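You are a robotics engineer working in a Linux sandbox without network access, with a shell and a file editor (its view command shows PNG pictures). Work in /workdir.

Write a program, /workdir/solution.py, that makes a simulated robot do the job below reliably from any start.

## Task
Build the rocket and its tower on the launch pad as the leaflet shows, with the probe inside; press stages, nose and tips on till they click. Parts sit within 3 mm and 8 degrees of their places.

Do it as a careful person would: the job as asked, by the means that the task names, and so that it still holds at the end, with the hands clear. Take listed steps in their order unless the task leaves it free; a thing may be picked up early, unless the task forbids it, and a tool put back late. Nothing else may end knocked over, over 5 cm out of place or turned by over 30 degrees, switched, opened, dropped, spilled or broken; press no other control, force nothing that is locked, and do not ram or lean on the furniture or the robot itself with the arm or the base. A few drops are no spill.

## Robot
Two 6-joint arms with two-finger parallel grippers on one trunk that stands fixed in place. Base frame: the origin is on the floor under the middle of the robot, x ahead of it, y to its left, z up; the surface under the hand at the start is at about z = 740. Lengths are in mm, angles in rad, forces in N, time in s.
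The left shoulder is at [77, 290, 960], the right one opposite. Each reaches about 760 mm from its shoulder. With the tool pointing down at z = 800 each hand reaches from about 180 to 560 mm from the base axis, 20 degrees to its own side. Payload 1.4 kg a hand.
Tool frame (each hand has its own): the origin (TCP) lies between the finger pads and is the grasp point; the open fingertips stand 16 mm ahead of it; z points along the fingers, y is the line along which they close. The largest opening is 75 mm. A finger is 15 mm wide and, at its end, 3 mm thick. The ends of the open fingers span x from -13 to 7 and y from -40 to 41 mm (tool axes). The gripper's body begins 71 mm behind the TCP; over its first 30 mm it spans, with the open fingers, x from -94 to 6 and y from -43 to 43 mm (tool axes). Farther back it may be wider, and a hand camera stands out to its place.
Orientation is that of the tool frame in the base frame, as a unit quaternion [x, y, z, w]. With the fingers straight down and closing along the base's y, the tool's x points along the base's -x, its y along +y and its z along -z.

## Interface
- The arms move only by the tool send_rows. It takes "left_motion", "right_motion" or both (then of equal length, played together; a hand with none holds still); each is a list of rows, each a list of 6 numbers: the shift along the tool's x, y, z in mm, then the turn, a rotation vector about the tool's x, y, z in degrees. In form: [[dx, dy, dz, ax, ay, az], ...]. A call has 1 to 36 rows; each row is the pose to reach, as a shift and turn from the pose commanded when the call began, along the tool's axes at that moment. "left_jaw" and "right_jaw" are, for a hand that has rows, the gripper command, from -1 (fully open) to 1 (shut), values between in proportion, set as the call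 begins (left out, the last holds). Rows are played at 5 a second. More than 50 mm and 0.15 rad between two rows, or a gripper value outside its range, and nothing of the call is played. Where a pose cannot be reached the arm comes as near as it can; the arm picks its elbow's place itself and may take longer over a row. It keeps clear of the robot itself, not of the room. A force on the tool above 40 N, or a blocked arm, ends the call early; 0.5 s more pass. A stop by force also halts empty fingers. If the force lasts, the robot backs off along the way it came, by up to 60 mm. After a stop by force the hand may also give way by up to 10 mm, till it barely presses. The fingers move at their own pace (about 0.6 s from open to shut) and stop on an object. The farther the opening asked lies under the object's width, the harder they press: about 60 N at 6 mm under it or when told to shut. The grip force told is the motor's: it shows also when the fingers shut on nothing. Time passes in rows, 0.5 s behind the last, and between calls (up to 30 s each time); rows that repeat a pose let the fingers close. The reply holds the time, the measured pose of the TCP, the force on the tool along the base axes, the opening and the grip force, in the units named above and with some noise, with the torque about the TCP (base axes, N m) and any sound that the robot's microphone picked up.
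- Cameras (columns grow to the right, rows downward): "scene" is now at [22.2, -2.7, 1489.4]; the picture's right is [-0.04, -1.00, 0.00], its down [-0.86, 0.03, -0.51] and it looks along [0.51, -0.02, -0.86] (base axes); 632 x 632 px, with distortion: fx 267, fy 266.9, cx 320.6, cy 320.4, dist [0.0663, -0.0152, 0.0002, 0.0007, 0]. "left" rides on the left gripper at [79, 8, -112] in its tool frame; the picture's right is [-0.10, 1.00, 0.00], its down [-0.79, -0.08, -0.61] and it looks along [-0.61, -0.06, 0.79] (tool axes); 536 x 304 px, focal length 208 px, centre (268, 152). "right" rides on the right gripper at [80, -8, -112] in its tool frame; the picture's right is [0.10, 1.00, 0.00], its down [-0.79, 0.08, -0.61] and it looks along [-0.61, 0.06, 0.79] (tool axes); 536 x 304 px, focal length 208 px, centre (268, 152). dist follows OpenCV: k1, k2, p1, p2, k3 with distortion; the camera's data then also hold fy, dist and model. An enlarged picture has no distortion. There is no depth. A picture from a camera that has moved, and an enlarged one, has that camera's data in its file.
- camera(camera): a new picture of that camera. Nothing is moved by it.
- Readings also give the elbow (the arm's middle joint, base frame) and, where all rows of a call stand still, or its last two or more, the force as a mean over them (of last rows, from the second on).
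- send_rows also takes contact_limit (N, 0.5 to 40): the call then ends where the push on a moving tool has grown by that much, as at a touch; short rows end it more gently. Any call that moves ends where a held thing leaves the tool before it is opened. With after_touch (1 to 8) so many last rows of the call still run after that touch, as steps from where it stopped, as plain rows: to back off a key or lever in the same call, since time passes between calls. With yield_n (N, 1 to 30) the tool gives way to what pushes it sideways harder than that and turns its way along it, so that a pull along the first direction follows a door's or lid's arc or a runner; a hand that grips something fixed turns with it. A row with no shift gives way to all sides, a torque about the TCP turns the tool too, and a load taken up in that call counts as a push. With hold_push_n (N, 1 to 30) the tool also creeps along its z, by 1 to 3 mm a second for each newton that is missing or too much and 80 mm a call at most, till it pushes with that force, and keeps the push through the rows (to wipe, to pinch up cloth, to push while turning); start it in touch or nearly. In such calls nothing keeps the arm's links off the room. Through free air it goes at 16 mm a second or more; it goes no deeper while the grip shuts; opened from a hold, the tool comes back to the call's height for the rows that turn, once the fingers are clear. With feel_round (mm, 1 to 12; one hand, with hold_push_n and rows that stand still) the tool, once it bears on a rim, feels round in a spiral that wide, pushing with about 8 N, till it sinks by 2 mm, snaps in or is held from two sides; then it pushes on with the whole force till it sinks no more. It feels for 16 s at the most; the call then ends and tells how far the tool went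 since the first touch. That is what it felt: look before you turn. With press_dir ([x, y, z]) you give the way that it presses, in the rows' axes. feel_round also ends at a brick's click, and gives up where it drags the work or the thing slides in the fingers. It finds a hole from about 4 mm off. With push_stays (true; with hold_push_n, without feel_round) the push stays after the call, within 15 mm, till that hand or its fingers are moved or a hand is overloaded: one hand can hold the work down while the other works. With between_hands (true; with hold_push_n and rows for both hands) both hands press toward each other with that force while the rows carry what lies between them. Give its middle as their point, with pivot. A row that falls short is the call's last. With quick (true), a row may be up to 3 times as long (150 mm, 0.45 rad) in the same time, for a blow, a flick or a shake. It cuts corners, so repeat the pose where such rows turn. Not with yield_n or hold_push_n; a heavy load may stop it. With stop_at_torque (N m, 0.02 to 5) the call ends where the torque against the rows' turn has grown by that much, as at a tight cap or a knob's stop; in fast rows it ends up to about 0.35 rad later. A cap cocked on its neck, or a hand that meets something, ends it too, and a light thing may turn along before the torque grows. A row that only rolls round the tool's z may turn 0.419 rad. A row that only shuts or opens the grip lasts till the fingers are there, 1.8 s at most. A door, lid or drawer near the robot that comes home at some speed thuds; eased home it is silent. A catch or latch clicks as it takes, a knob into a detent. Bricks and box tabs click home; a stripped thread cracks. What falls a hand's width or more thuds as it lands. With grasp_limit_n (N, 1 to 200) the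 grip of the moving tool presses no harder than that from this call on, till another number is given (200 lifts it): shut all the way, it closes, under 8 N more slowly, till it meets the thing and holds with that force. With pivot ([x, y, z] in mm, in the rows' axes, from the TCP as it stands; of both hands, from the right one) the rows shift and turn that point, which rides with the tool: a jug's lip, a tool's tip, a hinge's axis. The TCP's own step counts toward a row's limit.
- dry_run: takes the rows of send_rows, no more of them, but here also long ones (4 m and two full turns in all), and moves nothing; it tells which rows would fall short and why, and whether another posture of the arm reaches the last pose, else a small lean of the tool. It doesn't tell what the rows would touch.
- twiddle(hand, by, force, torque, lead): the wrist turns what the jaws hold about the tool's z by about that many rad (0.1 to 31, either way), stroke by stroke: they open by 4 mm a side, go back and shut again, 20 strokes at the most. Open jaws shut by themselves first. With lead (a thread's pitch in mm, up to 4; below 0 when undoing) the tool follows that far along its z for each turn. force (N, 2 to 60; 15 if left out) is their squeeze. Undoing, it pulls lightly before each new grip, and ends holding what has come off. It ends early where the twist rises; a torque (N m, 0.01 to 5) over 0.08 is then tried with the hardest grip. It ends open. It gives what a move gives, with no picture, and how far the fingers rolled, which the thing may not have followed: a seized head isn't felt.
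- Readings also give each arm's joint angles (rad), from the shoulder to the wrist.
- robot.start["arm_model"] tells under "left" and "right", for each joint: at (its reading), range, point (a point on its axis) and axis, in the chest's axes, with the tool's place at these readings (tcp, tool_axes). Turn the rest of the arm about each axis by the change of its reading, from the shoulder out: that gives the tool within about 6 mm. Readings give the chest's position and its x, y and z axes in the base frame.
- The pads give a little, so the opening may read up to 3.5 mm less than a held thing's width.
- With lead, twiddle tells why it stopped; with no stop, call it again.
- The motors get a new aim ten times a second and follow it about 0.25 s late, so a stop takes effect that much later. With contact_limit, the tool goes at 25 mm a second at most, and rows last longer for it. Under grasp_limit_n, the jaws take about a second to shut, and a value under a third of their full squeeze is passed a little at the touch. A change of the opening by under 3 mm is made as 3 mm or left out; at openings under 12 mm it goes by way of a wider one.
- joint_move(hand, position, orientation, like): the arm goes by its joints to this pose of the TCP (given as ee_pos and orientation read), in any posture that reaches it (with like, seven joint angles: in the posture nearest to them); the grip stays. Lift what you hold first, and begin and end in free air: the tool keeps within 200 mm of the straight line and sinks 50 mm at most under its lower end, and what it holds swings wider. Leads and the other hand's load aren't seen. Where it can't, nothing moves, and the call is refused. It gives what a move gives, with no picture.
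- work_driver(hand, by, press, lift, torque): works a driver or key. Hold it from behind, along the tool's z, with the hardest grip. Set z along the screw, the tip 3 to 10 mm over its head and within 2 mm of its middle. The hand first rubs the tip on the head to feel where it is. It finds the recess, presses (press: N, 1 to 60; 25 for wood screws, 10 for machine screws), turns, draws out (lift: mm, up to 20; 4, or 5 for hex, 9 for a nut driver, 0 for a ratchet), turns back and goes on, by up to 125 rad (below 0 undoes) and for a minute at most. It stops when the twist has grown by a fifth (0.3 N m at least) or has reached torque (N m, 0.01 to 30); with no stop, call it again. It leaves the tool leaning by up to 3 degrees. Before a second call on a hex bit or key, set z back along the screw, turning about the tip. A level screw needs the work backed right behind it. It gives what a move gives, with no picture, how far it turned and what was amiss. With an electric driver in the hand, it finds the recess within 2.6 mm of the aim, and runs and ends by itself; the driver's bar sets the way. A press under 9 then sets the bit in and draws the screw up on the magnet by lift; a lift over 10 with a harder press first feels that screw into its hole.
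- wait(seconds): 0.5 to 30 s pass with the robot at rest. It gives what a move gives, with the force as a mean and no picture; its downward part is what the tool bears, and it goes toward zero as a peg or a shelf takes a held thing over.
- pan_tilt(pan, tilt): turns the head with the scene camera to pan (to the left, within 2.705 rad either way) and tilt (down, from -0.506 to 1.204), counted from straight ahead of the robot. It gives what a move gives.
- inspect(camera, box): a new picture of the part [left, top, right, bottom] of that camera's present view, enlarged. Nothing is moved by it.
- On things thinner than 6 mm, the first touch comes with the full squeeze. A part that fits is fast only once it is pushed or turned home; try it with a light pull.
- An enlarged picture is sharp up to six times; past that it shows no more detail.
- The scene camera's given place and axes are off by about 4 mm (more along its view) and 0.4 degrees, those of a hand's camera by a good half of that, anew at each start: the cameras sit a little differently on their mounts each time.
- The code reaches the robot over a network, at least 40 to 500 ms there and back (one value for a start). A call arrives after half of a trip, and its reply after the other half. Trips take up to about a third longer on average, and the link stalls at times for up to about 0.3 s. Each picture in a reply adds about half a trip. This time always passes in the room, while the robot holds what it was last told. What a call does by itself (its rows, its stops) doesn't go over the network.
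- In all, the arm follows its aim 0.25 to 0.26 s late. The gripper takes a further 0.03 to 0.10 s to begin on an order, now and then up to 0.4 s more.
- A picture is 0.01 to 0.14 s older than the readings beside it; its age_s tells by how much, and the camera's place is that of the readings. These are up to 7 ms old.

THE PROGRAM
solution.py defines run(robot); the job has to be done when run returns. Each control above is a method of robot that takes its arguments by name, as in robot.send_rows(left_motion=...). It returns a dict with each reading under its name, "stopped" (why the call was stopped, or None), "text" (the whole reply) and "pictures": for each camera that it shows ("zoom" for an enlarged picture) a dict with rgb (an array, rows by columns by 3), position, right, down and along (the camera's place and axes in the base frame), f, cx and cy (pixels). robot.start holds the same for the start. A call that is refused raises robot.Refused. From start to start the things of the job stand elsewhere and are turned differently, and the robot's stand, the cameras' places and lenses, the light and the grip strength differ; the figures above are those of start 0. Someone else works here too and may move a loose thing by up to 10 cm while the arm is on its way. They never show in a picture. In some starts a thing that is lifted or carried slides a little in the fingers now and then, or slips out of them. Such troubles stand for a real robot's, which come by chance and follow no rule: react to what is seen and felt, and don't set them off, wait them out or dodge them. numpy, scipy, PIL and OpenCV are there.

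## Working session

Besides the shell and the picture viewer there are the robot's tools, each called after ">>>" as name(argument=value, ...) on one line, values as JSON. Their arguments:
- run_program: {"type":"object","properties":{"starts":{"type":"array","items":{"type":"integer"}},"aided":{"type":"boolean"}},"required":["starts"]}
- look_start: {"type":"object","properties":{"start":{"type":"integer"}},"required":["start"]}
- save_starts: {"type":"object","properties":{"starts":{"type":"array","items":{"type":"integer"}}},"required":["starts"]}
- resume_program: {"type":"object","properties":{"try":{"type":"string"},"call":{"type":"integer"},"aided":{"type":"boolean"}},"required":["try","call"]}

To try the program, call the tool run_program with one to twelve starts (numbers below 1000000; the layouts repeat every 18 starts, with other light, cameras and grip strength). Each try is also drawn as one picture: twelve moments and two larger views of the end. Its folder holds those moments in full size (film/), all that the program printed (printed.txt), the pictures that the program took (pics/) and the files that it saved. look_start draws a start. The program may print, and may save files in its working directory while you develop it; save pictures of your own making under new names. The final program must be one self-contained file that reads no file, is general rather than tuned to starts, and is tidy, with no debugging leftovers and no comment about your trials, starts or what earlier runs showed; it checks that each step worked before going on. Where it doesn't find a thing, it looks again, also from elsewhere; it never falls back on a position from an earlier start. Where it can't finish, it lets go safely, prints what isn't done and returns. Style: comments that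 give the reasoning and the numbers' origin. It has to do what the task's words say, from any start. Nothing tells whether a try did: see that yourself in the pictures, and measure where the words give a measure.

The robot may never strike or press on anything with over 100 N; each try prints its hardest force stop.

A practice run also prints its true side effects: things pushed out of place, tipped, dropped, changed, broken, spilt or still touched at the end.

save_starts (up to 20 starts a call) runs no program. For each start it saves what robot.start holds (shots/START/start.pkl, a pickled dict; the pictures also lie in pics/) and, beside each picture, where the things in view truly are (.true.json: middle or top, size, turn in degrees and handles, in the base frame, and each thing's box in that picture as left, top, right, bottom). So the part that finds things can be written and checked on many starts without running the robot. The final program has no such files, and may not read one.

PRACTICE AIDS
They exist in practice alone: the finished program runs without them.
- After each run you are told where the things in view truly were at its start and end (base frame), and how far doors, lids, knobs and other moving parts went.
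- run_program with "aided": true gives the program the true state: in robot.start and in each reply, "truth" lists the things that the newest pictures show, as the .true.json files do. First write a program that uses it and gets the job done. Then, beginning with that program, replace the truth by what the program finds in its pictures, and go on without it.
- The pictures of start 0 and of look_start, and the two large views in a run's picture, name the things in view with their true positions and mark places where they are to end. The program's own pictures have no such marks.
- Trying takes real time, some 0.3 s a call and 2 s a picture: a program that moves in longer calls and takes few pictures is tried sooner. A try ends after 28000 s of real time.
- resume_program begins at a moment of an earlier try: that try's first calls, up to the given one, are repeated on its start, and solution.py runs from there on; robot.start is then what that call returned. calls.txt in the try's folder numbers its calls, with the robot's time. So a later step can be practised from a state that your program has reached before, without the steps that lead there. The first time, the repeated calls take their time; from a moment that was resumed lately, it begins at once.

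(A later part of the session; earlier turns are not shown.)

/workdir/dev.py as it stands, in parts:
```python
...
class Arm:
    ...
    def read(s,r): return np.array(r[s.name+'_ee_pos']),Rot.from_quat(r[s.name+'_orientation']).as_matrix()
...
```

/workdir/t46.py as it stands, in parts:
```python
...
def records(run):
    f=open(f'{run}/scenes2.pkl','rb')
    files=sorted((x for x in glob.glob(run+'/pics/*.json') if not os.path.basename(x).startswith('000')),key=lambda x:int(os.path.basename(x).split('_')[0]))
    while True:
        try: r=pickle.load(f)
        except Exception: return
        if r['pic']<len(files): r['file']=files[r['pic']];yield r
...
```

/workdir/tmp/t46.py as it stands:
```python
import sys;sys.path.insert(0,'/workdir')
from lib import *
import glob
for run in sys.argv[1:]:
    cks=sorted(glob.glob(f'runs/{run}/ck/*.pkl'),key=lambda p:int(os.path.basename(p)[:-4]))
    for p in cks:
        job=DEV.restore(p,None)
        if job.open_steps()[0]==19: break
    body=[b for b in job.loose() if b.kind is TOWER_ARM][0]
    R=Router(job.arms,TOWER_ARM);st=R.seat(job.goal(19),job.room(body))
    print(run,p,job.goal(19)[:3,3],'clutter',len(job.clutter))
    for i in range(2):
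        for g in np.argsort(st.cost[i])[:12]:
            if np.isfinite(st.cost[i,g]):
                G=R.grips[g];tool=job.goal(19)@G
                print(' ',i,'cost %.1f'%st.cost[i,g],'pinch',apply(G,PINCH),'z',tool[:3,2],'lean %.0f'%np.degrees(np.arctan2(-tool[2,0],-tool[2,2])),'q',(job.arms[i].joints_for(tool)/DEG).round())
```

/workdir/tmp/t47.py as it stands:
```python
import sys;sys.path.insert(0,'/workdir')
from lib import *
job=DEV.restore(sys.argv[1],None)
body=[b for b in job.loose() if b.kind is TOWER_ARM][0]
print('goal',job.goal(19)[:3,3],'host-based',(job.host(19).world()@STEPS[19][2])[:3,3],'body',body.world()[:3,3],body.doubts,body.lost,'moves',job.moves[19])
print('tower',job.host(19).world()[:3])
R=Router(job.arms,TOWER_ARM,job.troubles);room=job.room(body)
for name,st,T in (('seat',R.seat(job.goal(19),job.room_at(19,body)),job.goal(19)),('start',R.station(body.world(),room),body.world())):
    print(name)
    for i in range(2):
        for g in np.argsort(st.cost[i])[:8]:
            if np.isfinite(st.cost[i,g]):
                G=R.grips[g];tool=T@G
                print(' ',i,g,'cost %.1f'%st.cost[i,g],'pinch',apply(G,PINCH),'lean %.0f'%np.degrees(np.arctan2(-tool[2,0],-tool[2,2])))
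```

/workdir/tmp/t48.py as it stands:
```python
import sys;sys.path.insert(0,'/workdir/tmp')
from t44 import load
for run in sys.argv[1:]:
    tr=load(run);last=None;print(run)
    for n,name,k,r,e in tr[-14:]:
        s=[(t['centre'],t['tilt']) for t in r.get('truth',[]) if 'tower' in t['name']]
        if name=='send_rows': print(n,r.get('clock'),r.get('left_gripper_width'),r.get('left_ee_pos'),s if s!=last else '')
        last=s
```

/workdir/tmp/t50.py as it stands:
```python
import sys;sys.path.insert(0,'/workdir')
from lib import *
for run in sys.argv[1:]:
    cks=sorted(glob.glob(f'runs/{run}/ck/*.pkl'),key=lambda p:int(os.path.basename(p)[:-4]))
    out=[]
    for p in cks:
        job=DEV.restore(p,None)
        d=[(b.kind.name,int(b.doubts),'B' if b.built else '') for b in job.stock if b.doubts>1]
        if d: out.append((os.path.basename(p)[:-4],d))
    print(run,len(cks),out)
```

```bash
cd /workdir && cat src/p8b_scene.py
```

```text
# ---------------------------------------------------------------------------
# The scene: all bodies, the cameras that measure them, and the arms' ways between them
# ---------------------------------------------------------------------------

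SHAPE_ERROR = spread(0.15, 0.1)             # how well the shapes above match the real parts
UNPLACED = spread((0, 0, 20), (30, 30, 0))  # all that is known is that it rests on the table
SLID = spread((2, 8, 2), (4, 0.5, 4))       # how a part may slide between the pads, along the tool's axes
JOLTED = spread(2.0, (1.0, 1.0, 3.0))       # and how it may have moved in its seat
IN_RACK = spread((1.0, 0.3, 1.0), (1.5, 0.4, 0.2))


def box_round(points, view, zoom):
    """The part of a camera's view that shows some points (in its frame), enlarged by no more than `zoom`."""
    pixels = np.clip(view.pixels(points), 0, view.size)
    half = view.size * np.clip(((np.ptp(pixels, axis=0) + 24) / view.size).max(), 1 / zoom, 1) / 2
    middle = np.clip((pixels.min(0) + pixels.max(0)) / 2, half, view.size - half)
    return [int(round(v)) for v in (*(middle - half), *(middle + half))]


class Scene:
    def __init__(self, robot):
        self.robot, self.belief, self.rng = robot, Belief(), np.random.default_rng(0)
        self.arms = [Arm(robot, self.belief, name) for name in ('left', 'right')]
        self.head = None
        self.pad, rack = Body(self.belief, PAD), Body(self.belief, RACK)
        self.stock = ([self.pad, rack] + [Body(self.belief, FIN, rack, slot, IN_RACK) for slot in RACK_SLOTS]
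                      + [Body(self.belief, kind) for kind, _, _ in STEPS if kind is not FIN])
        self.clutter, self.spots = np.zeros((0, 7)), None

    def bodies(self):
        """Those whose places are known."""
        return [body for body in self.stock if not any(b.lost for b in body.line())]

    def room(self, *without):
        return np.vstack([b.kind.room(b.world()) for b in self.bodies() if b not in without] + [self.clutter])

    def outline(self, body):
        return apply(body.world(), body.kind.shape.corners)

    # -- measuring --

    def things(self, viewer):
        """The bodies, the hand from which they are seen, and one that holds something."""
        hands = [shape for arm in self.arms if arm is viewer or arm.held for shape in arm.own_shapes(arm.world())]
        return [(b.kind.shape, b.world()) for b in self.bodies()] + hands

    def fit(self, body, picture, camera, looser=0):
        """Fits one body in a picture from the frame `camera`. Also gives what that measures in the filter."""
        pivot = body.world()
        A = adjoint(inverse(pivot)) @ (body.jacobian() - camera.jacobian())
        return Fit(picture, camera.world() @ picture.turn, self.things(camera.parent), [self.bodies().index(body)],
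                   pivot, A @ self.belief.P @ A.T + looser, self.rng), A

    def find_roll(self, body, picture, camera):
        """A tail that lies may have rolled its slots any way: this takes the roll that fits best."""
        def share(roll):
            body.relabel(rot(2, roll))
            fit, _ = self.fit(body, picture, camera, np.diag(spread((2, 2, 4), 1) ** 2))
            body.relabel(rot(2, -roll))
            return fit.share + 0.05 * (roll == 0)

        if roll := max(np.arange(-4, 5) * 10 * DEG, key=share):
            DEV.log('    rolled', roll / DEG)  # dev
            body.relabel(rot(2, roll))
            body.loosen(spread((2, 2, 4), 1))

    def measure(self, body, picture, camera, wary=False):
        """True if the body's edges are met about where they are expected. It also tries whether
        a held one has slid in the fingers and, if `wary`, whether any other has shifted a little."""
        held = isinstance(body.parent, Arm)
        if wary and not held and body.kind is TAIL and abs(body.world()[2, 2]) < 0.7:
            self.find_roll(body, picture, camera)
        fit, A = self.fit(body, picture, camera)
        if (wary or held) and fit.count and fit.share < 0.85:
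            if held:
                sigma, axes = SLID, inverse(body.T) @ shift(*PINCH)
            elif body.parent:
                sigma, axes = JOLTED, np.eye(4)
            else:
                sigma = 2 * ON_TABLE if body.world()[2, 2] > 0.999 else np.maximum(2 * ON_TABLE, spread(6, 2))
                axes = inverse(body.world()) @ self.middle(body)
            B = adjoint(axes) * sigma
            wider, _ = self.fit(body, picture, camera, B @ B.T)
            if wider.share > max(fit.share + 0.15, 0.58):
                DEV.log('    slid', body.kind.name, fit.share, wider.share, wider.twist / spread(1, 1))  # dev
                body.loosen(sigma, axes)
                fit = wider
        body.last = (fit.count, fit.share, fit.surprise if fit.count else 0)  # dev
        if fit.share > 0.45 and fit.surprise < 5:
            self.belief.update(A, *fit.measurement(SHAPE_ERROR))
            body.doubts = 0
            return True
        body.doubts += fit.count > 30 and fit.share < 0.3
        return False

    def orient(self, picture, camera, bodies, floor):
        """Fits some bodies as a whole: that tells the camera's error more surely than any one of them.
        `floor` allows for the errors of their own poses. True if enough of them was met."""
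        T = camera.world()
        A = adjoint(inverse(T)) @ (self.pad.jacobian() - camera.jacobian())
        fit = Fit(picture, T, self.things(camera.parent), [self.bodies().index(body) for body in bodies], T,
                  A @ self.belief.P @ A.T, self.rng)
        DEV.log('      pic orient', fit.count, fit.share, fit.twist / spread(1, 1))  # dev
        if fit.share > 0.3:
            self.belief.update(A, *fit.measurement(floor))
        return fit.share > 0.3

    def observe(self, picture, camera, bodies=None, focus=None):
        """Measures some bodies or all, one in the hand last. Gives those that were met."""
        bodies = sorted(bodies or self.bodies(), key=lambda body: isinstance(body.parent, Arm))
        seen = [body for body in bodies if self.measure(body, picture, camera, body is focus)]  # dev
        DEV.observed(self, picture, camera, bodies)  # dev
        return seen  # dev
        return [body for body in bodies if self.measure(body, picture, camera, body is focus)]

    def compare(self, picture, camera, *bodies):
        """Measures what is built and some more bodies in one picture. Gives those that were met."""
        built = [body for body in self.bodies() if body.built]
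        self.orient(picture, camera, [body for body in built if body.kind is not TOWER_ARM and body.kind is not TOWER],
                    spread(0.1, 0.4))
        return self.observe(picture, camera, built + list(bodies))

    def picture(self, arm, points):
        """A picture from the hand, enlarged on some points by up to four times."""
        return arm.picture(box_round(apply(inverse(arm.camera.world()), points), arm.view, 4))

    def head_picture(self, points):
        box = box_round(apply(inverse(self.head.world()), points), self.view, 6)
        return Picture(self.robot.inspect(camera='scene', box=box)['pictures']['zoom'])

    def look_round(self, arm):
        picture = arm.picture()
        self.orient(picture, arm.camera, [body for body in self.bodies() if body is not arm.held], spread(0.2, 1.0))
        return self.observe(picture, arm.camera)

    def look_at(self, arm, body):
        """True if an enlarged picture from the hand shows the body."""
        return body in self.observe(self.picture(arm, self.outline(body)), arm.camera, body.line()[::-1], body)

    def viewpoints(self, body):
        """Free poses of the hands over a body, as (arm, joints), those that show most of its edges first."""
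        centre, room, found = self.middle(body)[:3, 3], self.room(), []
        index = self.bodies().index(body)
        for arm, heading, lean, ahead, up in itertools.product(self.arms, (-50, -15, 15, 50), (0, 20, 40),
                                                               (-40, 20, 70), (70, 140)):
            toward = np.arctan2(*(centre - arm.base[:3, 3])[1::-1]) + heading * DEG
            T = shift(*centre) @ rot(2, toward) @ shift(ahead, 0, up) @ rot(1, -lean * DEG) @ TOOL_DOWN
            q = arm.joints_for(T)
            if (np.isfinite(posture_cost(q)) and frame_air(arm, q[None]) > 10
                    and clearances(*hand_balls(T[None], FULL_OPENING), room).min() > 20):
                edges = Edges(arm.view, T @ arm.camera.T, self.things(None) + arm.own_shapes(T), [index], 0)
                found.append((arm.view.inside(edges.pixel, 15).sum() / (100 + up), arm, q))
        return [(arm, q) for merit, arm, q in sorted(found, key=lambda option: -option[0]) if merit > 0.08]

    def look_for(self, body):
        """True if a body shows from one of the three best viewpoints that are well apart."""
        views = self.viewpoints(body)
        for _ in range(3):
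            if views:
                arm, q = views[0]
                self.travel(arm, q)
                self.look_round(arm)
                if self.look_at(arm, body):
                    return True
                views = [view for view in views if view[0] is not arm or np.abs(view[1] - q).max() > 0.5]
        return False

    def calibrate(self, arm):
        """The hand's camera is degrees off at first: three views of the table show by how much."""
        pad = self.pad.world()[:3, 3]
        toward = np.arctan2(*(pad - arm.base[:3, 3])[1::-1])
        for heading, lean in ((0, 25), (35, 15), (-35, 30)):
            T = (shift(min(pad[0], 510), pad[1], TABLE_Z + 215) @ rot(2, toward + heading * DEG) @ shift(-120, 0, 0)
                 @ rot(1, -lean * DEG) @ TOOL_DOWN)
            q = arm.joints_for(T)
            if np.isfinite(q).all():
                self.travel(arm, np.clip(q, Q_MIN, Q_MAX))
                picture = arm.picture()
                if self.orient(picture, arm.camera, self.bodies(), spread(0.3, 2.0)):
                    self.observe(picture, arm.camera)

    # -- finding --

    def as_kind(self, body):
        """A body with all that stands on it."""
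        things = [(b.kind.shape, inverse(body.world()) @ b.world()) for b in self.stock if body in b.line()]
        return body.kind if len(things) == 1 else Assembly(things)

    def relocate(self, plan, camera, wanted):
        """Seeks some bodies anywhere in a plan. Those that it does not show stay as they were."""
        survey = Survey(plan, self.rng, None if self.pad in wanted else self.pad.world(), self.room(*wanted),
                        {body.kind for body in wanted if body.fallen})
        wanted = [body for body in wanted if not any(b in wanted for b in body.line()[1:])]
        for body in self.bodies():
            if not any(b in wanted for b in body.line()):
                survey.strike_out(body.kind.shape, body.world())
        kinds = [self.as_kind(body) for body in wanted]
        found = survey.find(kinds)
        placed = []
        while found:
            # Like bodies go to the nearest of the places found.
            _, i, j = min((np.linalg.norm((body.world() - T)[:3, 3]), i, j) for i, body in enumerate(wanted)
                          for j, (kind, T) in enumerate(found) if kinds[i] is kind and body not in placed)
            body, T = wanted[i], found.pop(j)[1]
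            DEV.log('  found', body.kind.name, T[:3, 3], round(T[2, 2], 2), 'was', body.world()[:3, 3] if not body.lost else '-')  # dev
            # One that touches another may lean on it.
            leans = self.spots is not None and body.kind not in (PAD, RACK) and distances(
                apply(T, body.kind.shape.skin), self.room(body)).min() < 4
            self.rest(body, T, LEANING if leans else 0.6 * ON_TABLE)
            body.lost, body.built, body.doubts = False, body is self.pad, 0
            placed.append(body)
        for body in placed:
            # It was found relative to the camera, and so shares the camera's error.
            self.unsettle(body, UNPLACED)
            A = adjoint(inverse(self.middle(body)))[2:5] @ (body.jacobian() - camera.jacobian())
            self.belief.update(A, np.diag((0.4 * ON_TABLE[2:5]) ** -2), np.zeros(3))
            self.measure(body, plan, camera)
        return survey

    def rest(self, body, T, sigma):
        """Puts a body on the table. One that lies may do so at a somewhat other slope than its kind's,
        and the tail may have rolled any of its slots up."""
        if T[2, 2] < 0.99:
            sigma = np.maximum(sigma, spread((4, 4, 0), (0, 0, 0.7)))
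        body.put(None, T, spread((0, 0, 20 * (body.kind is TAIL and T[2, 2] < 0.99)), 0))
        self.unsettle(body, sigma)

    def unsettle(self, body, sigma):
        """Allows that a body has moved; `sigma` holds along the base's axes, about the body's middle."""
        body.loosen(sigma, inverse(body.world()) @ self.middle(body))

    def middle(self, body):
        return shift(*apply(body.world(), body.kind.shape.centre))

    def unsure(self):
        return [body for body in self.stock
                if body.lost or (body.doubts > 1 and not body.built and not isinstance(body.parent, Arm))]

    def survey(self):
        """Takes the whole table in from the head, with the arms out of the way."""
        for arm in self.arms:
            self.park(arm)
        if self.head is None:
            self.robot.pan_tilt(pan=0.0, tilt=0.95)
            self.view = Picture(self.robot.camera(camera='scene')['pictures']['scene'])
            self.head = Frame(self.belief, None, self.view.given, spread(0.4, (4, 4, 7)))
        view, side = self.view, 0.5 * self.view.f
        corners = view.pixels(apply(inverse(view.given), [(x, y, TABLE_Z) for x in PLAN_X for y in PLAN_Y]))
        low, high = np.clip(corners.min(0), 0, view.size), np.clip(corners.max(0), 0, view.size) - side
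        lefts, tops = (np.linspace(a, b, int((b - a) / (0.95 * side)) + 2) for a, b in zip(low, high))
        tiles = [Picture(self.robot.inspect(camera='scene', box=[int(v) for v in (u, v, u + side, v + side)])
                         ['pictures']['zoom']) for v in tops for u in lefts]
        plan = table_plan(tiles, self.head.world())
        DEV.plan(plan, tiles)  # dev
        loose = [body for body in self.bodies() if not body.built and not isinstance(body.parent, Arm)]
        for body in loose:
            if not self.measure(body, plan, self.head):
                body.doubts = 2
        survey = self.relocate(plan, self.head, self.unsure())
        if self.spots is None:
            self.clutter, self.spots = survey.clutter(), survey.spots()
        DEV.observed(self, plan, self.head, self.bodies())  # dev

    def glance(self, arm):
        """Seeks what is in doubt in one picture from the hand. A wrong pose on the table may pass in a
        picture that is not enlarged, so there the other ways to rest are tried in any case."""
        picture, suspect = arm.picture(), [body for body in self.unsure() if body.parent is None]
        self.observe(picture, arm.camera)
        if wanted := list(dict.fromkeys(suspect + self.unsure())):
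            with contextlib.suppress(Setback):      # the hand may be looking past the table
                self.relocate(table_plan([picture], arm.camera.world()), arm.camera, wanted)

    def search(self):
        """The head does not see behind the rocket or close under itself: the hands look there."""
        for x, y, lean in ((270, 130, -20), (400, 130, 15), (400, 350, 10), (480, 150, 35)):
            for arm in self.arms:
                if self.unsure():
                    T = shift(x, y * arm.side, TABLE_Z + 230) @ rot(2, -20 * DEG * arm.side) @ rot(1, -lean * DEG)
                    self.travel(arm, arm.joints_above(shift(0, 0, -60) @ T @ TOOL_DOWN, 60))
                    self.glance(arm)

    # -- moving --

    def load(self, arm):
        """Balls in the tool frame that cover what the hand holds."""
        if arm.held is None:
            return np.zeros((0, 4))
        corners = arm.held.kind.shape.corners
        corners = corners[::len(corners) // 60 + 1]
        return np.c_[apply(arm.held.T, corners), np.full(len(corners), 2.0)]

    def move(self, arm, q, **options):
        """Takes an arm to the joints q, clear of everything, and of the other arm if that is out over the table."""
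        room = [arm_columns(other, other.q) for other in self.arms if other is not arm and not other.parked()]
        arm.follow(*travel_path(arm, q, np.vstack(room + [self.room(arm.held)]), self.load(arm)), **options)
        if arm.calls > 15:
            arm.resync()
        if arm.q[2] < -50 * DEG:
            arm.take_readings(self.robot.wait(seconds=3))     # a stretched arm is slow to come to rest

    def park(self, arm):
        if not arm.parked():
            self.move(arm, arm.park)

    def travel(self, arm, q, **options):
        for other in self.arms:
            if other is not arm:
                self.park(other)
        self.move(arm, q, **options)
```

```bash
cd /workdir && cat body_n.py; cat body.py; cat mk2.sh; ls runs | tail -30; grep -n "NOSE" src/p4_parts.py; cat t48.py | head -60
```

```text
class Stop(BaseException): pass
_advance=Job.advance
def advance(self,step):
    if step>0 or DEV.calls>75: raise Stop
    _advance(self,step)
Job.advance=advance
def run(robot):
    job=Job(Spy(robot))
    try: job.work()
    except Stop: pass
    DEV.log('end',DEV.clock())
def run(robot):
    job=Job(Spy(robot))
    try:
        job.work();job.finish()
    except Exception:
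        DEV.log(traceback.format_exc());raise
    DEV.log('end',DEV.clock())
#!/bin/bash
cd /workdir; cat src/p*.py hooks.py $1 > solution.py; python3 -m py_compile solution.py
060_start128
060_start129
060_start130
060_start131
060_start132
060_start133
060_start134
060_start135
061_start1
061_start12
061_start16
061_start3
061_start6
061_start9
062_start136
062_start137
062_start138
062_start139
062_start140
062_start141
062_start142
062_start143
062_start144
062_start145
062_start146
062_start147
063_start125
063_start143
064_start125
064_start143
197:NOSE = Kind('nose',
235:            (PROBE, 15, shift(0, 0, 30)), (NOSE, 15, shift(0, 0, 30)), (TOWER, None, shift(0, SOCKET_Y, PAD_TOP)),
import sys;sys.argv=sys.argv[:1]+['/tmp/x.pkl']
from t46 import *
ims=[]
V2={'grey':V['grey'],
    'red':Shape([Turned([(0, 34, 0), (13.5, 34, UNKNOWN), (17, 21, SLATE), (17, 1.3, SLATE), (18.4, 0, SLATE), (20, 0, SLATE)]+top)])}
for run,ns in (('runs/064_start125',(9,13,16)),('runs/064_start143',(12,18,22))):
  for r in records(run):
    if r['n'] not in ns: continue
    i=[k for k,b in enumerate(r['bodies']) if b[0]=='nose'][0];T=r['bodies'][i][1]
    d=json.load(open(r['file']));d['rgb']=np.array(Image.open(r['file'][:-4]+'png').convert('RGB'));pic=Picture(d)
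    own=[(s,r['tool']@shift(0,side*r['opening']/2,0)) for s,side in zip(FINGER_SHAPES,(1,-1))]+[(PALM_SHAPE,r['tool'])]
    for k,S in V2.items():
        things=[(S if j==i else KINDS[b[0]].shape,b[1]) for j,b in enumerate(r['bodies'])]+own
        fit=Fit(pic,r['cam'],things,[i],T,np.diag(spread(2,3)**2),rng)
        E=fit.edges(3.);off,st=E.match(2);im=(255*(pic.rgb/255)**.6).astype('u1')[:,:,::-1].copy()
        for p,o,t,c in zip(E.pixel,off,st,E.clear): cv2.circle(im,tuple(np.round(p*4).astype(int).tolist()),int(2+c/6),(0,255,0) if t>.1 and abs(o)<1.3 else (255,0,255),-1,cv2.LINE_AA,2)
        im=im[:,108:428].copy();cv2.putText(im,'%s %d %.2f'%(k,r['n'],fit.share),(4,16),0,.5,(0,255,255));ims.append(im)
cv2.imwrite('tmp/m.png',np.vstack([np.hstack(ims[k:k+4]) for k in range(0,len(ims),4)]))
```

```bash
cd /workdir && cat t46.py; sed -n 190,206p src/p4_parts.py; grep -v "hover\|pic orient" runs/064_start143/printed.txt | head -90
```

```text
"""Refits the nose in recorded pictures with variants of its shape."""
from lib import *
KINDS={v.name:v for k,v in list(globals().items()) if isinstance(v,Kind) and k not in('ASTRIDE',)}
def records(run):
    f=open(f'{run}/scenes2.pkl','rb')
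    files=sorted((x for x in glob.glob(run+'/pics/*.json') if not os.path.basename(x).startswith('000')),key=lambda x:int(os.path.basename(x).split('_')[0]))
    while True:
        try: r=pickle.load(f)
        except Exception: return
        if r['pic']<len(files): r['file']=files[r['pic']];yield r
top=[(20, 22, WHITE), (16.9, 34.1, WHITE), (12.8, 42.7, RED), (8.4, 50.2, RED),(2, 57, RED), (0, 57, RED)]
V={'now':[(0, 34, 0), (13.5, 34, UNKNOWN), (17, 21, GREY), (17, 1.3, GREY), (18.4, 0, WHITE), (20, 0, WHITE)],
   'grey':[(0, 34, 0), (13.5, 34, UNKNOWN), (17, 21, GREY), (17, 1.3, GREY), (18.4, 0, GREY), (20, 0, GREY)],
   'silver':[(0, 34, 0), (13.5, 34, UNKNOWN), (17, 21, GREY), (17, 1.3, GREY), (18.4, 0, SILVER), (20, 0, SILVER)],
   'slate':[(0, 34, 0), (13.5, 34, UNKNOWN), (17, 21, SLATE), (17, 1.3, SLATE), (18.4, 0, GREY), (20, 0, GREY)],
   }
V={k:Shape([Turned(v+top)]) for k,v in V.items()}
out=[];rng=np.random.default_rng(0)
for run in sys.argv[2:]:
    if not os.path.exists(run+'/scenes2.pkl'): continue
    for r in records(run):
        i=[k for k,b in enumerate(r['bodies']) if b[0]=='nose' and b[4] and b[4][0]>60 and not b[2]]
        if not i: continue
        i=i[0];T=r['bodies'][i][1];sight=unit(T[:3,3]-r['cam'][:3,3]);ang=np.degrees(np.arccos(sight@T[:3,2]))
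        if ang>75: continue
        d=json.load(open(r['file']));d['rgb']=np.array(Image.open(r['file'][:-4]+'png').convert('RGB'));pic=Picture(d)
        own=[(s,r['tool']@shift(0,side*r['opening']/2,0)) for s,side in zip(FINGER_SHAPES,(1,-1))]+[(PALM_SHAPE,r['tool'])]
        row=[]
        for k,S in V.items():
            things=[(S if j==i else KINDS[b[0]].shape,b[1]) for j,b in enumerate(r['bodies'])]+own
            fit=Fit(pic,r['cam'],things,[i],T,np.diag(spread(1.5,1.5)**2),rng);row.append((fit.share,np.linalg.norm(fit.twist[3:]),np.linalg.norm(fit.twist[:2])/DEG))
        out.append((run,r['n'],ang,r['bodies'][i][4][1],row))
pickle.dump((list(V),out),open(sys.argv[1],'wb'))
                          + [(12.4, 38, BLUE), (11.4, 37, BLUE), (11.4, 30, BLUE), (0, 30, BLUE)])],
                  [column(20, 30), column(16.6, 38)], grips(40, [(0, 15)]), SPINS, ON_SIDE, depth=9, clicks=True,
                  fallen=ON_HEAD)
PROBE = Kind('probe',
             [Turned([(0, 0, 0), (11, 0, GOLD), (11, 11.45, GOLD), (11, 16.5, NAVY), (11, 21.5, GOLD),
                      (3.5, 25.5, GLINT), (6.9, 29.5, GLINT), (7, 30.7, SILVER), (0, 30.7, SILVER)])],
             [column(11, 23), column(7, 31)], grips(22, [(0, 20), (0, 13)]), SPINS, ON_SIDE, depth=8)
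NOSE = Kind('nose',
            [Turned([(0, 34, 0), (13.5, 34, UNKNOWN), (17, 21, GREY), (17, 1.3, GREY), (18.4, 0, WHITE), (20, 0, WHITE),
                     (20, 22, WHITE), (16.9, 34.1, WHITE), (12.8, 42.7, RED), (8.4, 50.2, RED),
                     (2, 57, RED), (0, 57, RED)])],
            [column(20, 30), column(17, 41), column(11, 52), column(5, 57)], grips(40, [(0, 13)]), SPINS,
            [rot(1, 104.5 * DEG), rot(1, 114 * DEG)], depth=8, clicks=True)
TOWER = Kind('tower',
             [box((-12, 12), (-12, 12), (0, 11), YELLOW), box((-12, 12), (-12, 12), (135, 140), YELLOW),
              square_post(5, 140, 154, 1.3, YELLOW), box((-11.5, 11.5), (-11.5, 11.5), (11, 135), UNKNOWN)]
             + [box((10, 12), (10, 12), (11, 135), YELLOW, Q) for Q in QUARTERS],
Setback: the nose is not where it was
Setback: the nose is not between the fingers
Setback: the nose is not between the fingers
Setback: the nose is not between the fingers
```

```bash
cd /workdir && cat src/p3_edges.py
```

```text
# ---------------------------------------------------------------------------
# Pictures: where a shape's edges should show, and where they do
# ---------------------------------------------------------------------------

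class Picture:
    """A picture without distortion; `given` is the camera's pose as the robot reports it."""

    def __init__(self, data):
        self.rgb = np.asarray(data['rgb'], np.float32)
        self.f = data['f']
        self.centre = np.array([data['cx'], data['cy']]) - 0.5    # as array indices
        self.size = np.array(self.rgb.shape[1::-1])
        axes = np.array([data['right'], data['down'], data['along']]).T
        self.given = pose(Rotation.from_matrix(axes).as_matrix(), data['position'])
        self.turn = np.eye(4)       # from the camera to the picture, where that is not as it was taken
        self.faintest = 0.1         # the strength from which an edge counts as met
        self.any_colour = True      # may a step of other colours than the expected ones stand in for it?
        self.blurred = {}

    def lens(self):
        return np.array([[self.f, 0, self.centre[0]], [0, self.f, self.centre[1]], [0, 0, 1]])

    def pixels(self, points):
        """Pixels of points that are given in the camera's frame."""
        return self.centre + self.f * points[..., :2] / np.maximum(points[..., 2:], 1e-3)

    def rays(self, pixels):
        return unit(np.c_[(pixels - self.centre) / self.f, np.ones(len(pixels))])

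    def inside(self, pixels, margin=0):
        return np.all((pixels >= margin) & (pixels <= self.size - 1 - margin), axis=-1)

    def sample(self, pixels, blur=0.6):
        """Colours at an (n, m, 2) array of pixels."""
        if blur not in self.blurred:
            self.blurred[blur] = cv2.GaussianBlur(self.rgb, (0, 0), blur)
        return cv2.remap(self.blurred[blur], pixels.astype(np.float32), None, cv2.INTER_LINEAR,
                         borderMode=cv2.BORDER_REPLICATE)


def cast(things, eye, rays):
    """Follows rays (base frame) into a list of (shape, pose). Gives the distance, the index of
    the thing met (-1 for none), its colour's name and the colour to be expected in a picture."""
    with np.errstate(divide='ignore'):
        depth = np.where(rays[:, 2] < -0.02, (TABLE_Z - eye[2]) / rays[:, 2], np.inf)
    colour = np.where(np.isfinite(depth), WOOD, UNKNOWN)
    which, upward = np.full(len(rays), -1), np.ones(len(rays))
    for i, (shape, T) in enumerate(things):
        to_centre = apply(T, shape.centre) - eye
        near = np.flatnonzero(to_centre @ to_centre - np.maximum(rays @ to_centre, 0) ** 2 < shape.radius ** 2)
        if len(near):
            t, normal, c = shape.hit(apply(inverse(T), eye), rays[near] @ T[:3, :3])
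            first = t < depth[near]
            k = near[first]
            depth[k], which[k], colour[k], upward[k] = t[first], i, c[first], normal[first] @ T[2, :3]
    return depth, which, colour, WALLS[colour] + (TOPS - WALLS)[colour] * upward[:, None]


def summit(s, values, k):
    """For each row of values over s: where the parabola through those round the k-th has its top."""
    a, b, c = (values[np.arange(len(k)), k + j] for j in (-1, 0, 1))
    return s[k] + (s[1] - s[0]) * np.clip(0.5 * (a - c) / (a - 2 * b + c - 1e-9), -0.5, 0.5)


class Edges:
    """The edge points of things[wanted] that show in a picture, each with the change of colour
    that is expected across it. Rays cast just to both sides of a point tell both."""

    def __init__(self, picture, camera, things, wanted, spacing=3.0):
        eye, to_camera = camera[:3, 3], inverse(camera)
        found = [(np.zeros((0, 3)),) * 2 + (np.zeros(0, int),) * 2]
        for i in wanted:
            shape, T = things[i]
            centre = apply(to_camera @ T, shape.centre)
            reach = 2 * picture.f * shape.radius / max(centre[2] - shape.radius, 1)
            if centre[2] > -shape.radius and picture.inside(picture.pixels(centre), -reach):
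                points, along = shape.edges(apply(inverse(T), eye))
                every = int(spacing * np.linalg.norm(centre) / picture.f / EDGE_STEP) + 1
                index = np.arange(0, len(points), every)
                found.append((points[index], along[index], np.full(len(index), i), index))
        self.picture = picture
        self.points, self.along, self.owner, self.index = (np.concatenate(part) for part in zip(*found))
        self.place(camera, [T for _, T in things])
        self.keep((self.seen[:, 2] > 25) & picture.inside(self.pixel, 2))

        distance = np.linalg.norm(self.seen, axis=1)
        aside = np.maximum(1.2, 0.3 * picture.f / distance)[:, None] * self.normal
        rays = picture.rays(np.vstack([self.pixel - aside, self.pixel + aside])) @ camera[:3, :3].T
        depth, which, colour, rgb = (a.reshape(2, len(distance), *a.shape[1:]) for a in cast(things, eye, rays))
        slack = 1.0 + 7.0 * distance / picture.f + 0.02 * distance
        own = (which == self.owner) & (np.abs(depth - distance) < slack)
        # Either side may be lit more or less than expected, so a change of hue counts more than one of brightness.
        values, vectors = np.linalg.eigh(np.eye(3) + np.einsum('kni,knj->nij', rgb, rgb) / 85 ** 2)
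        self.whiten = vectors / np.sqrt(values)[:, None]
        self.contrast = np.einsum('nc,ncd->nd', rgb[1] - rgb[0], self.whiten)
        # How surely each would show: a crease between faces of one colour is lost in the hand's shadow.
        self.clear = np.minimum(np.linalg.norm(self.contrast, axis=1), 50) * np.where(colour[0] == colour[1], 0.25, 1)
        self.outward = own[0] * 1.0 - own[1]
        self.keep(own.any(0) & (depth > distance - slack).all(0) & (colour > GLINT).all(0)
                  & (np.linalg.norm(rgb[1] - rgb[0], axis=1) > 20))

    def keep(self, mask):
        for name, value in list(vars(self).items()):
            if isinstance(value, np.ndarray):
                setattr(self, name, value[mask])

    def place(self, camera, poses):
        """Projects the points for these poses of the camera and the things."""
        T = (inverse(camera) @ np.array(poses))[self.owner]
        self.seen = np.einsum('nij,nj->ni', T[:, :3, :3], self.points) + T[:, :3, 3]
        ahead = self.seen + 0.1 * np.einsum('nij,nj->ni', T[:, :3, :3], self.along)
        self.pixel = self.picture.pixels(self.seen)
        self.normal = unit(self.picture.pixels(ahead) - self.pixel)[:, ::-1] * [-1, 1]

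    def jacobian(self):
        """Pixels across the edge for a twist of its thing, taken in the camera's frame."""
        n, p = self.normal, self.seen
        g = np.c_[n, -(n * p[:, :2]).sum(1) / p[:, 2]] * self.picture.f / p[:, 2:]
        return np.c_[np.cross(p, g), g]

    def strength(self, change):
        """How much (n, m, 3) changes of colour look like the expected ones, from 0 to 1."""
        size = np.linalg.norm(self.contrast, axis=1)[:, None]
        along = np.maximum(np.einsum('nmc,nc->nm', change, self.contrast) / size, 0)
        alike = along / (np.linalg.norm(change, axis=2) + 0.5)
        return along * alike ** 2 / (along + 0.25 * size + 2)

    def changes(self, reach):
        """Offsets across each edge to `reach` px and a step more, and the changes of colour (n, m, 3) there."""
        step = 0.5 if reach <= 4 else 1.0 if reach <= 10 else 2.0
        s = np.arange(-int(reach / step) - 3, int(reach / step) + 4) * step
        line = self.pixel[:, None] + s[:, None] * self.normal[:, None]
        tangent = max(1.0, step) * (self.normal[:, ::-1] * [1, -1])[:, None]
        colour = sum(self.picture.sample(line + k * tangent, max(0.6, step * 0.7)) for k in (-1, 0, 1)) / 3
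        return s[2:-2], ((colour[:, 4:] - colour[:, :-4]) @ self.whiten
                         * self.picture.inside(line[:, 2:-2], 1)[..., None])

    def match(self, reach):
        """Gives the offset to the likeliest step of colour across each edge, and that step's strength."""
        s, change = self.changes(reach)
        steep = np.einsum('nmc,nc->nm', change, self.contrast)
        peak = (steep[:, 1:-1] >= steep[:, :-2]) & (steep[:, 1:-1] > steep[:, 2:])
        strength = self.strength(change)[:, 1:-1] * peak
        k = (strength * np.exp(-0.5 * (s[1:-1] / reach) ** 2)).argmax(1)
        offset, strength = summit(s, steep, k + 1), strength[np.arange(len(k)), k]
        if not self.picture.any_colour:
            return offset, strength
        # Gloss, or the leaflet or the floor behind a part, give other colours: there the steepest step counts a little.
        s, change = self.changes(4)
        steep = np.linalg.norm(change, axis=2)
        other = summit(s, steep, steep[:, 1:-1].argmax(1) + 1)
        use = (strength < 0.2) & (steep.max(1) > 5) & (np.abs(other) < min(reach, 3))
        return np.where(use, other, offset), np.where(use, 0.2, strength)

    def score(self, pixels, width):
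        """Mean strength of the edges when they are put at (n, m, 2) pixels, for each of the m."""
        aside = width * self.normal[:, None]
        blur = max(0.6, round(0.6 * width, 1))
        change = self.picture.sample(pixels + aside, blur) - self.picture.sample(pixels - aside, blur)
        return (self.strength(change @ self.whiten) * self.picture.inside(pixels)).mean(0)
```

```bash
cd /workdir && ls runs/064_start143 | head -20; f=$(ls runs/064_start143/*.txt | grep -v "printed\|calls"); echo $f; grep -v "hover" $f | cut -c1-230 | sed -n 20,140p
```

```text
calls.txt
ck
film
film.png
log.txt
ov
pics
printed.txt
scenes2.pkl
solution.py
tiles.pkl
trace.pkl
runs/064_start143/log.txt
  found booster [726.02 -46.35 740.  ] 1.0 was -
      pic 1 padd:362/0.48/0.9 rackk:256/0.78/0.5 taill:464/0.81/0.3 boosr:153/0.78/0.2 boosr:105/0.91/0.4 boosr:111/0.92/0.5 boosr:115/0.89/0.2 tipp:30/1.00/0.4 tipp:30/0.83/0.2 tipp:31/0.93/0.3 tipp:30/0.97/0.5 lowek:175/0.76/1.0
      pic err tower arm [-2.33 -2.67  0.23] tilt 0.0 0
    travel 54 [128 128 129 130 130 131 132 133 134 135 137 139 141 144 146 149 152 155 159 158 151 149 140 133 133 141 155]
      pic orient 1369 0.88 [-1.74 -2.19  2.09  1.18 -0.91  4.48]
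      pic 2 padd:272/0.94/0.4 rackk:204/0.89/0.5 finn:59/0.96/0.3 finn:58/0.95/0.2 finn:41/0.91/0.2 finn:23/0.75/0.2 taill:173/0.92/0.3 boosr:86/0.98/0.9 boosr:78/0.89/0.1 tipp:21/0.95/0.2 tipp:17/1.00/0.3 tipp:17/1.00/0.1 tipp:18
      pic err tower arm [-2.49 -2.49  0.23] tilt 0.0 0
    travel 23 [174 174 174 174 174 174 174 174 174 174 174 174]
      pic orient 1808 0.86 [-0.01 -0.3  -0.08  1.43  0.07  2.33]
      pic 3 padd:262/0.83/0.5 rackk:235/0.77/0.7 finn:74/0.96/0.7 finn:74/0.80/0.4 finn:65/0.70/0.2 finn:53/0.97/0.3 taill:313/0.91/1.1 boosr:88/0.96/0.0 boosr:40/1.00/0.2 boosr:78/0.96/0.2 boosr:76/0.97/0.1 tipp:24/1.00/0.1 tipp:
      pic err tower arm [-3.77 -1.06  0.23] tilt 0.0 0
    travel 31 [174 174 174 174 174 174 174 171 166 161 157 154 153 154 123  98]
      pic orient 1077 0.87 [ 0.25 -0.08 -0.06  0.31 -0.03 -0.36]
      pic 4 padd:236/0.95/0.7 rackk:195/0.96/0.6 finn:35/0.90/0.4 finn:55/0.86/0.2 finn:55/0.90/0.2 boosr:96/0.98/0.2 boosr:62/0.95/0.0 boosr:79/0.90/0.2 tipp:22/1.00/0.1 tipp:14/0.93/0.1 tipp:17/1.00/0.1 tower:66/0.46/0.4 towem:1
      pic err tower arm [-3.54 -0.93  0.23] tilt 0.0 0
    travel 58 [ 97  88  87  95 110 129 151 167 174 174 174 174 174 174 172 169 166 164 163 162 161 161 161 161 161 162 162 163 146]
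    travel 58 [144 162 161 161 161 162 162 162 163 163 164 165 167 169 171 173 174 174 174 174 174 174 174 174 174 174 174 174 174]
      pic orient 1396 0.76 [ 1.69 -0.58 -2.05 -1.13 -1.27  3.11]
      pic 5 padd:299/0.76/1.2 rackk:191/0.70/1.0 finn:45/0.87/0.2 finn:56/0.71/0.1 finn:42/0.90/0.1 finn:36/0.88/0.2 taill:242/0.91/0.3 boosr:94/0.94/0.3 boosr:31/0.45/0.2 boosr:75/0.85/0.3 tipp:17/1.00/0.1 lowek:96/0.83/0.1 collr
      pic err tower arm [-2.15  0.6   0.22] tilt 0.0 0
    travel 23 [174 174 174 174 174 174 174 174 174 174 174 174]
      pic orient 1339 0.83 [ 0.09 -0.17  0.11 -0.15  0.04 -0.89]
      pic 6 padd:292/0.95/0.4 rackk:217/0.81/0.2 finn:48/0.83/0.1 finn:39/0.86/0.1 finn:35/0.92/0.0 finn:23/0.84/0.1 taill:263/0.89/0.4 boosr:70/0.64/0.3 boosr:14/1.00/0.0 boosr:95/0.68/0.4 tipp:13/0.38/0.0 tipp:24/0.67/0.3 nosee:
      pic err tower arm [-1.65  0.7   0.22] tilt 0.0 0
    travel 30 [174 174 174 174 174 174 174 174 174 174 174 174 174 174 174]
      pic orient 1364 0.84 [-0.23  0.17  0.09 -0.4   1.7  -0.21]
      pic 7 padd:282/0.80/1.2 rackk:102/0.70/0.2 finn:29/0.77/0.1 finn:27/0.85/0.1 finn:35/0.72/0.2 finn:30/1.00/0.2 taill:288/0.84/0.5 boosr:78/0.93/0.4 boosr:78/0.94/0.1 tipp:18/0.83/0.2 tipp:17/1.00/0.1 uppek:43/0.36/0.1 probe:
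      pic err tower arm [-1.3   1.01  0.22] tilt 0.0 0
== step 0 pick nose left cost 19.84 lean 45 at [665. 186. 768.] table short 0.0 t 76 call 27
    travel 73 [164 174 174 174 174 174 174 174 174 174 174 174 174 174 174 174 174 174 174 174 174 174 174 174 174 174 174 174 174 174 174 174 174 174 174 164 128]
    travel 76 [145 174 174 174 174 174 174 174 174 174 174 174 174 174 174 174 174 174 174 174 174 174 174 174 174 174 174 174 174 174 166 154 126  87  58  38  15   0]
      pic orient 164 0.41 [-0.18  0.17  0.06  2.19  2.71  4.03]
      pic 8 nosee:110/0.43/0.6 tower:56/0.59/0.6
      pic 9 nosee:227/0.25/2.8
      pic err nose [-7.18 -1.9   0.05] tilt 104.36 105
!! SETBACK the nose is not where it was
== recover ['nose']
      pic 10 nosee:66/0.96/2.1 tower:108/0.48/2.7
== step 0 pick nose left cost 19.88 lean 45 at [663. 187. 769.] table short 0.0 t 98 call 34
    travel 13 [35 54 59 52 32 12  6]
      pic orient 166 0.68 [-0.06  0.08 -0.04  0.35  0.6   1.24]
      pic 11 nosee:109/0.61/0.2 tower:55/0.64/0.2
      pic 12 nosee:208/0.30/1.1
      pic err nose [-8.23 -0.98  0.33] tilt 104.66 105
!! SETBACK the nose is not between the fingers
== recover ['nose']
      pic 13 nosee:113/0.60/1.0 tower:53/0.55/0.2
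== step 0 pick nose left cost 23.86 lean 45 at [663. 187. 769.] table short 0.0 t 115 call 40
    travel 15 [ 6 27 45 54 53 33 13  7]
      pic orient 166 0.69 [-0.02  0.05 -0.    0.12 -0.01  0.68]
      pic 14 nosee:110/0.76/0.3 tower:55/0.60/0.4
      pic 15 nosee:208/0.23/0.1
      pic err nose [-8.25 -0.76  0.31] tilt 104.68 105
!! SETBACK the nose is not between the fingers
== recover ['nose']
      pic 16 nosee:115/0.62/0.9 tower:59/0.54/0.1
== step 0 pick nose left cost 26.86 lean 38 at [664. 188. 770.] table short 0.0 t 137 call 47
    travel 16 [11 30 50 55 46 34 16  8]
      pic orient 247 0.5 [ 0.   -0.   -0.   -0.38 -0.02  0.31]
      pic 17 nosee:113/0.55/0.2 tower:136/0.48/0.6
      pic 18 nosee:208/0.18/0.4
      pic err nose [-8.3  -0.5   0.29] tilt 104.7 105
!! SETBACK the nose is not between the fingers
== recover ['nose']
      pic 19 nosee:116/0.53/0.5 tower:63/0.21/0.3
== step 0 pick nose left cost 30.95 lean 45 at [663. 188. 769.] table short 0.0 t 159 call 56
    travel 18 [10 23 42 51 52 52 43 22  6]
      pic orient 171 0.62 [-0.   -0.   -0.01 -0.05  0.06  0.03]
      pic 20 nosee:110/0.68/0.4 tower:57/0.53/0.1
      pic 21 nosee:208/0.31/2.1
      pic err nose [-8.28 -0.34  0.31] tilt 104.63 105
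  centred after 0 [ 0.15 -0.09  0.27  1.58  1.52 -0.61]
  gripped 38.6
      pic 22 nosee:205/0.36/1.1
      pic err nose [-8.16 -0.78  0.97] tilt 104.7 104
      pic 23 
  lifted False [-0.  0. -0.  0. -0.  0.] 38.6
== step 0 deliver nose left cost 18.39 lean 45 at [ 333. -164.  769.] table short 0.0 t 177 call 65
    travel 57 [ 10  23  40  54  63  71  84 101 121 143 164 174 174 174 174 174 174 174 174 174 174 174 163 162 125  89  59  46  34]
      pic orient 342 0.87 [-0.41  0.14 -0.46 -4.76  3.55  1.45]
      pic 24 padd:34/0.88/1.6 boosr:142/0.92/2.3 boosr:62/0.68/0.3 boosr:54/0.69/0.2 towem:12/0.25/0.0 nosee:101/0.53/1.5
      pic err nose [-4.91  2.7   1.64] tilt 104.59 105
      pic 25 nosee:204/0.38/1.2
      pic err nose [-4.79  2.66  1.64] tilt 104.58 105
  put down [-0.02 -0.63 -0.04 -1.87 -2.25  1.79] [0.9, -1.4, 1.0]
    slid nose 0.7 0.87 [ 2.77 -2.13 -0.24  0.59  5.34  5.84]
      pic 26 nosee:229/0.87/1.1
      pic err nose [-0.99 -1.2  -0.55] tilt 102.86 104
== step 0 pick tail left cost 0.26 lean 30 at [480. 234. 786.] seat short 0 t 201 call 75
    travel 48 [ 44  57  56  56  63  65  65  72  84 100 117 136 130 112  94  79  69  64  66  76  89  85  68  45]
      pic orient 1353 0.83 [ 0.17 -0.14 -0.01  1.05 -0.37 -0.67]
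      pic 27 padd:242/0.80/1.1 rackk:160/0.94/0.6 finn:41/0.95/0.1 finn:43/0.87/0.1 finn:45/0.79/0.0 finn:44/0.76/0.2 taill:461/0.86/1.0 boosr:42/0.95/0.3 tipp:21/1.00/0.3 probe:51/0.95/0.4 tower:84/1.00/0.5 towem:104/0.85/0.3
      pic err tower arm [-3.84  2.39  0.22] tilt 0.0 0
      pic 28 taill:678/0.77/2.5
      pic err tail [-6.46 -0.57 -0.03] tilt 0.0 0
  centred after 1 [ 0.03  0.23 -0.13  0.17 -0.9   0.19]
  gripped 47.2
      pic 29 taill:695/0.87/1.2
      pic err tail [-5.8  -1.16 -0.99] tilt 0.45 0
  lifted True [-0.01  0.11 -0.12 -0.25  0.73  0.56] 47.2
end 213
```

```bash
cd /workdir && cat > t49.py <<'E'
import sys;sys.argv=sys.argv[:1]+['/tmp/x.pkl']
from t46 import *
ims=[]
for run,ns in (('runs/064_start125',(9,13,16)),('runs/064_start143',(9,12,18,22,25,26))):
  for r in records(run):
    if r['n'] not in ns: continue
    im=np.array(Image.open(r['file'][:-4]+'png').convert('RGB'))
    im=(255*(im/255)**.7).astype('u1')[:,:,::-1].copy()
    im=im[:,68:468].copy();cv2.putText(im,'%s %d'%(run[-3:],r['n']),(4,16),0,.5,(0,255,255));ims.append(im)
while len(ims)%3: ims.append(ims[0]*0)
cv2.imwrite('tmp/m.png',np.vstack([np.hstack(ims[k:k+3]) for k in range(0,len(ims),3)]))
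E
python3 t49.py; grep -n "WHITE\|GREY\|SLATE\|SILVER" src/p1_shapes.py
```

```text
9:(UNKNOWN, GLINT, WOOD, WHITE, RED, BLUE, BLACK, YELLOW, NAVY, SILVER, SLATE, GREY, RUBBER, GOLD) = range(14)
```

View /workdir/tmp/m.png

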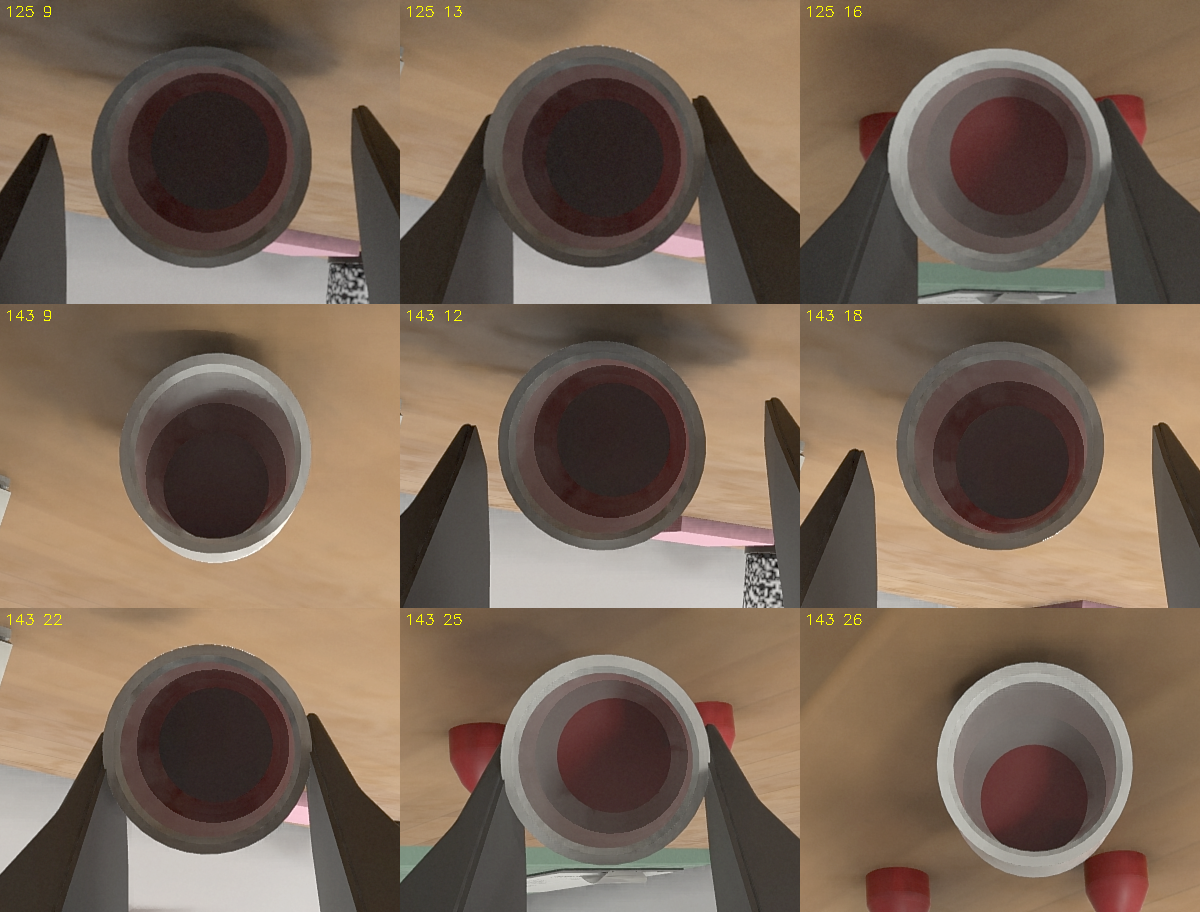

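```bash
cd /workdir && sed -n 5,30p src/p1_shapes.py; python3 - <<'E'
s=open('t46.py').read()
a=s.index("V={'now'");b=s.index("V={k:Shape")
s=s[:a]+"""V={'now':[(0, 34, 0), (13.5, 34, UNKNOWN), (17, 21, GREY), (17, 1.3, GREY), (18.4, 0, WHITE), (20, 0, WHITE)],
   'silver':[(0, 34, 0), (13.5, 34, UNKNOWN), (17, 21, GREY), (17, 1.3, GREY), (18.4, 0, SILVER), (20, 0, SILVER)],
   'nc_white':[(0, 34, 0), (13.5, 34, UNKNOWN), (17, 21, GREY), (17, 0, GREY), (20, 0, WHITE)],
   'nc_silver':[(0, 34, 0), (13.5, 34, UNKNOWN), (17, 21, GREY), (17, 0, GREY), (20, 0, SILVER)],
   'un_white':[(0, 34, 0), (13.5, 34, UNKNOWN), (17, 21, UNKNOWN), (17, 0, UNKNOWN), (20, 0, WHITE)],
   'un_silver':[(0, 34, 0), (13.5, 34, UNKNOWN), (17, 21, UNKNOWN), (17, 0, UNKNOWN), (20, 0, SILVER)],
   'un_grey':[(0, 34, 0), (13.5, 34, UNKNOWN), (17, 21, UNKNOWN), (17, 0, UNKNOWN), (20, 0, GREY)],
   }
"""+s[b:]
open('t50.py','w').write(s)
E
cat t47.py; nproc
```

```text
# Colours as the scene camera shows them in neutral light: on walls, which the wood tints, and on tops.
# UNKNOWN stands for whatever has no one colour (a lattice, print, the room). GLINT is gold that mirrors
# what is near: the head sees its colour, but no edge can be foretold on it.
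(UNKNOWN, GLINT, WOOD, WHITE, RED, BLUE, BLACK, YELLOW, NAVY, SILVER, SLATE, GREY, RUBBER, GOLD) = range(14)
WALLS = np.array([(0, 0, 0), (135, 98, 31), (108, 77, 52), (159, 149, 143), (118, 36, 32), (41, 65, 121), (39, 32, 29),
                  (145, 111, 23), (40, 35, 44), (145, 144, 146), (64, 63, 68), (62, 60, 63), (35, 34, 35),
                  (135, 98, 31)], np.float32)
TOPS = np.array([(0, 0, 0), (205, 163, 74), (154, 113, 77), (220, 219, 218), (169, 44, 46), (51, 94, 180), (56, 55, 56),
                 (220, 183, 46), (36, 40, 66), (171, 170, 173), (92, 93, 101), (108, 106, 112), (48, 47, 48),
                 (205, 163, 74)], np.float32)
EDGE_STEP = 1.6     # mm between the points at which an edge is looked for


def fractions(length):
    n = int(length / EDGE_STEP + 0.37) + 1
    return (np.arange(n) + 0.5) / n


class Turned:
    """A solid of revolution. Its outline runs from the axis at the bottom out, up and back in;
    each (radius, height, colour) gives the colour of the stretch that ends there."""

    def __init__(self, outline, at=(0, 0)):
        self.r, self.z, colour = np.array(outline, float).T
        self.colour = colour[1:].astype(int)
import pickle,numpy as np
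np.set_printoptions(precision=2,suppress=True,linewidth=170)
names,a=pickle.load(open('tmp/n1.pkl','rb'));a+=pickle.load(open('tmp/n2.pkl','rb'))[1]
ang=np.array([x[2] for x in a]);S=np.array([x[4] for x in a]);print(names)
for lo,hi in((0,12),(12,25),(25,45),(45,75)):
    m=(ang>=lo)&(ang<hi);print(lo,hi,m.sum(),'mean',S[m,:,0].mean(0),'p10',np.percentile(S[m,:,0],10,axis=0),'<.45',(S[m,:,0]<.45).sum(0),'shift',S[m,:,1].mean(0),'tilt',S[m,:,2].mean(0))
for x in a:
    if min(r[0] for r in x[4])<.5: print(x[0],x[1],round(x[2]),round(x[3],2),np.array(x[4])[:,0])
2
```

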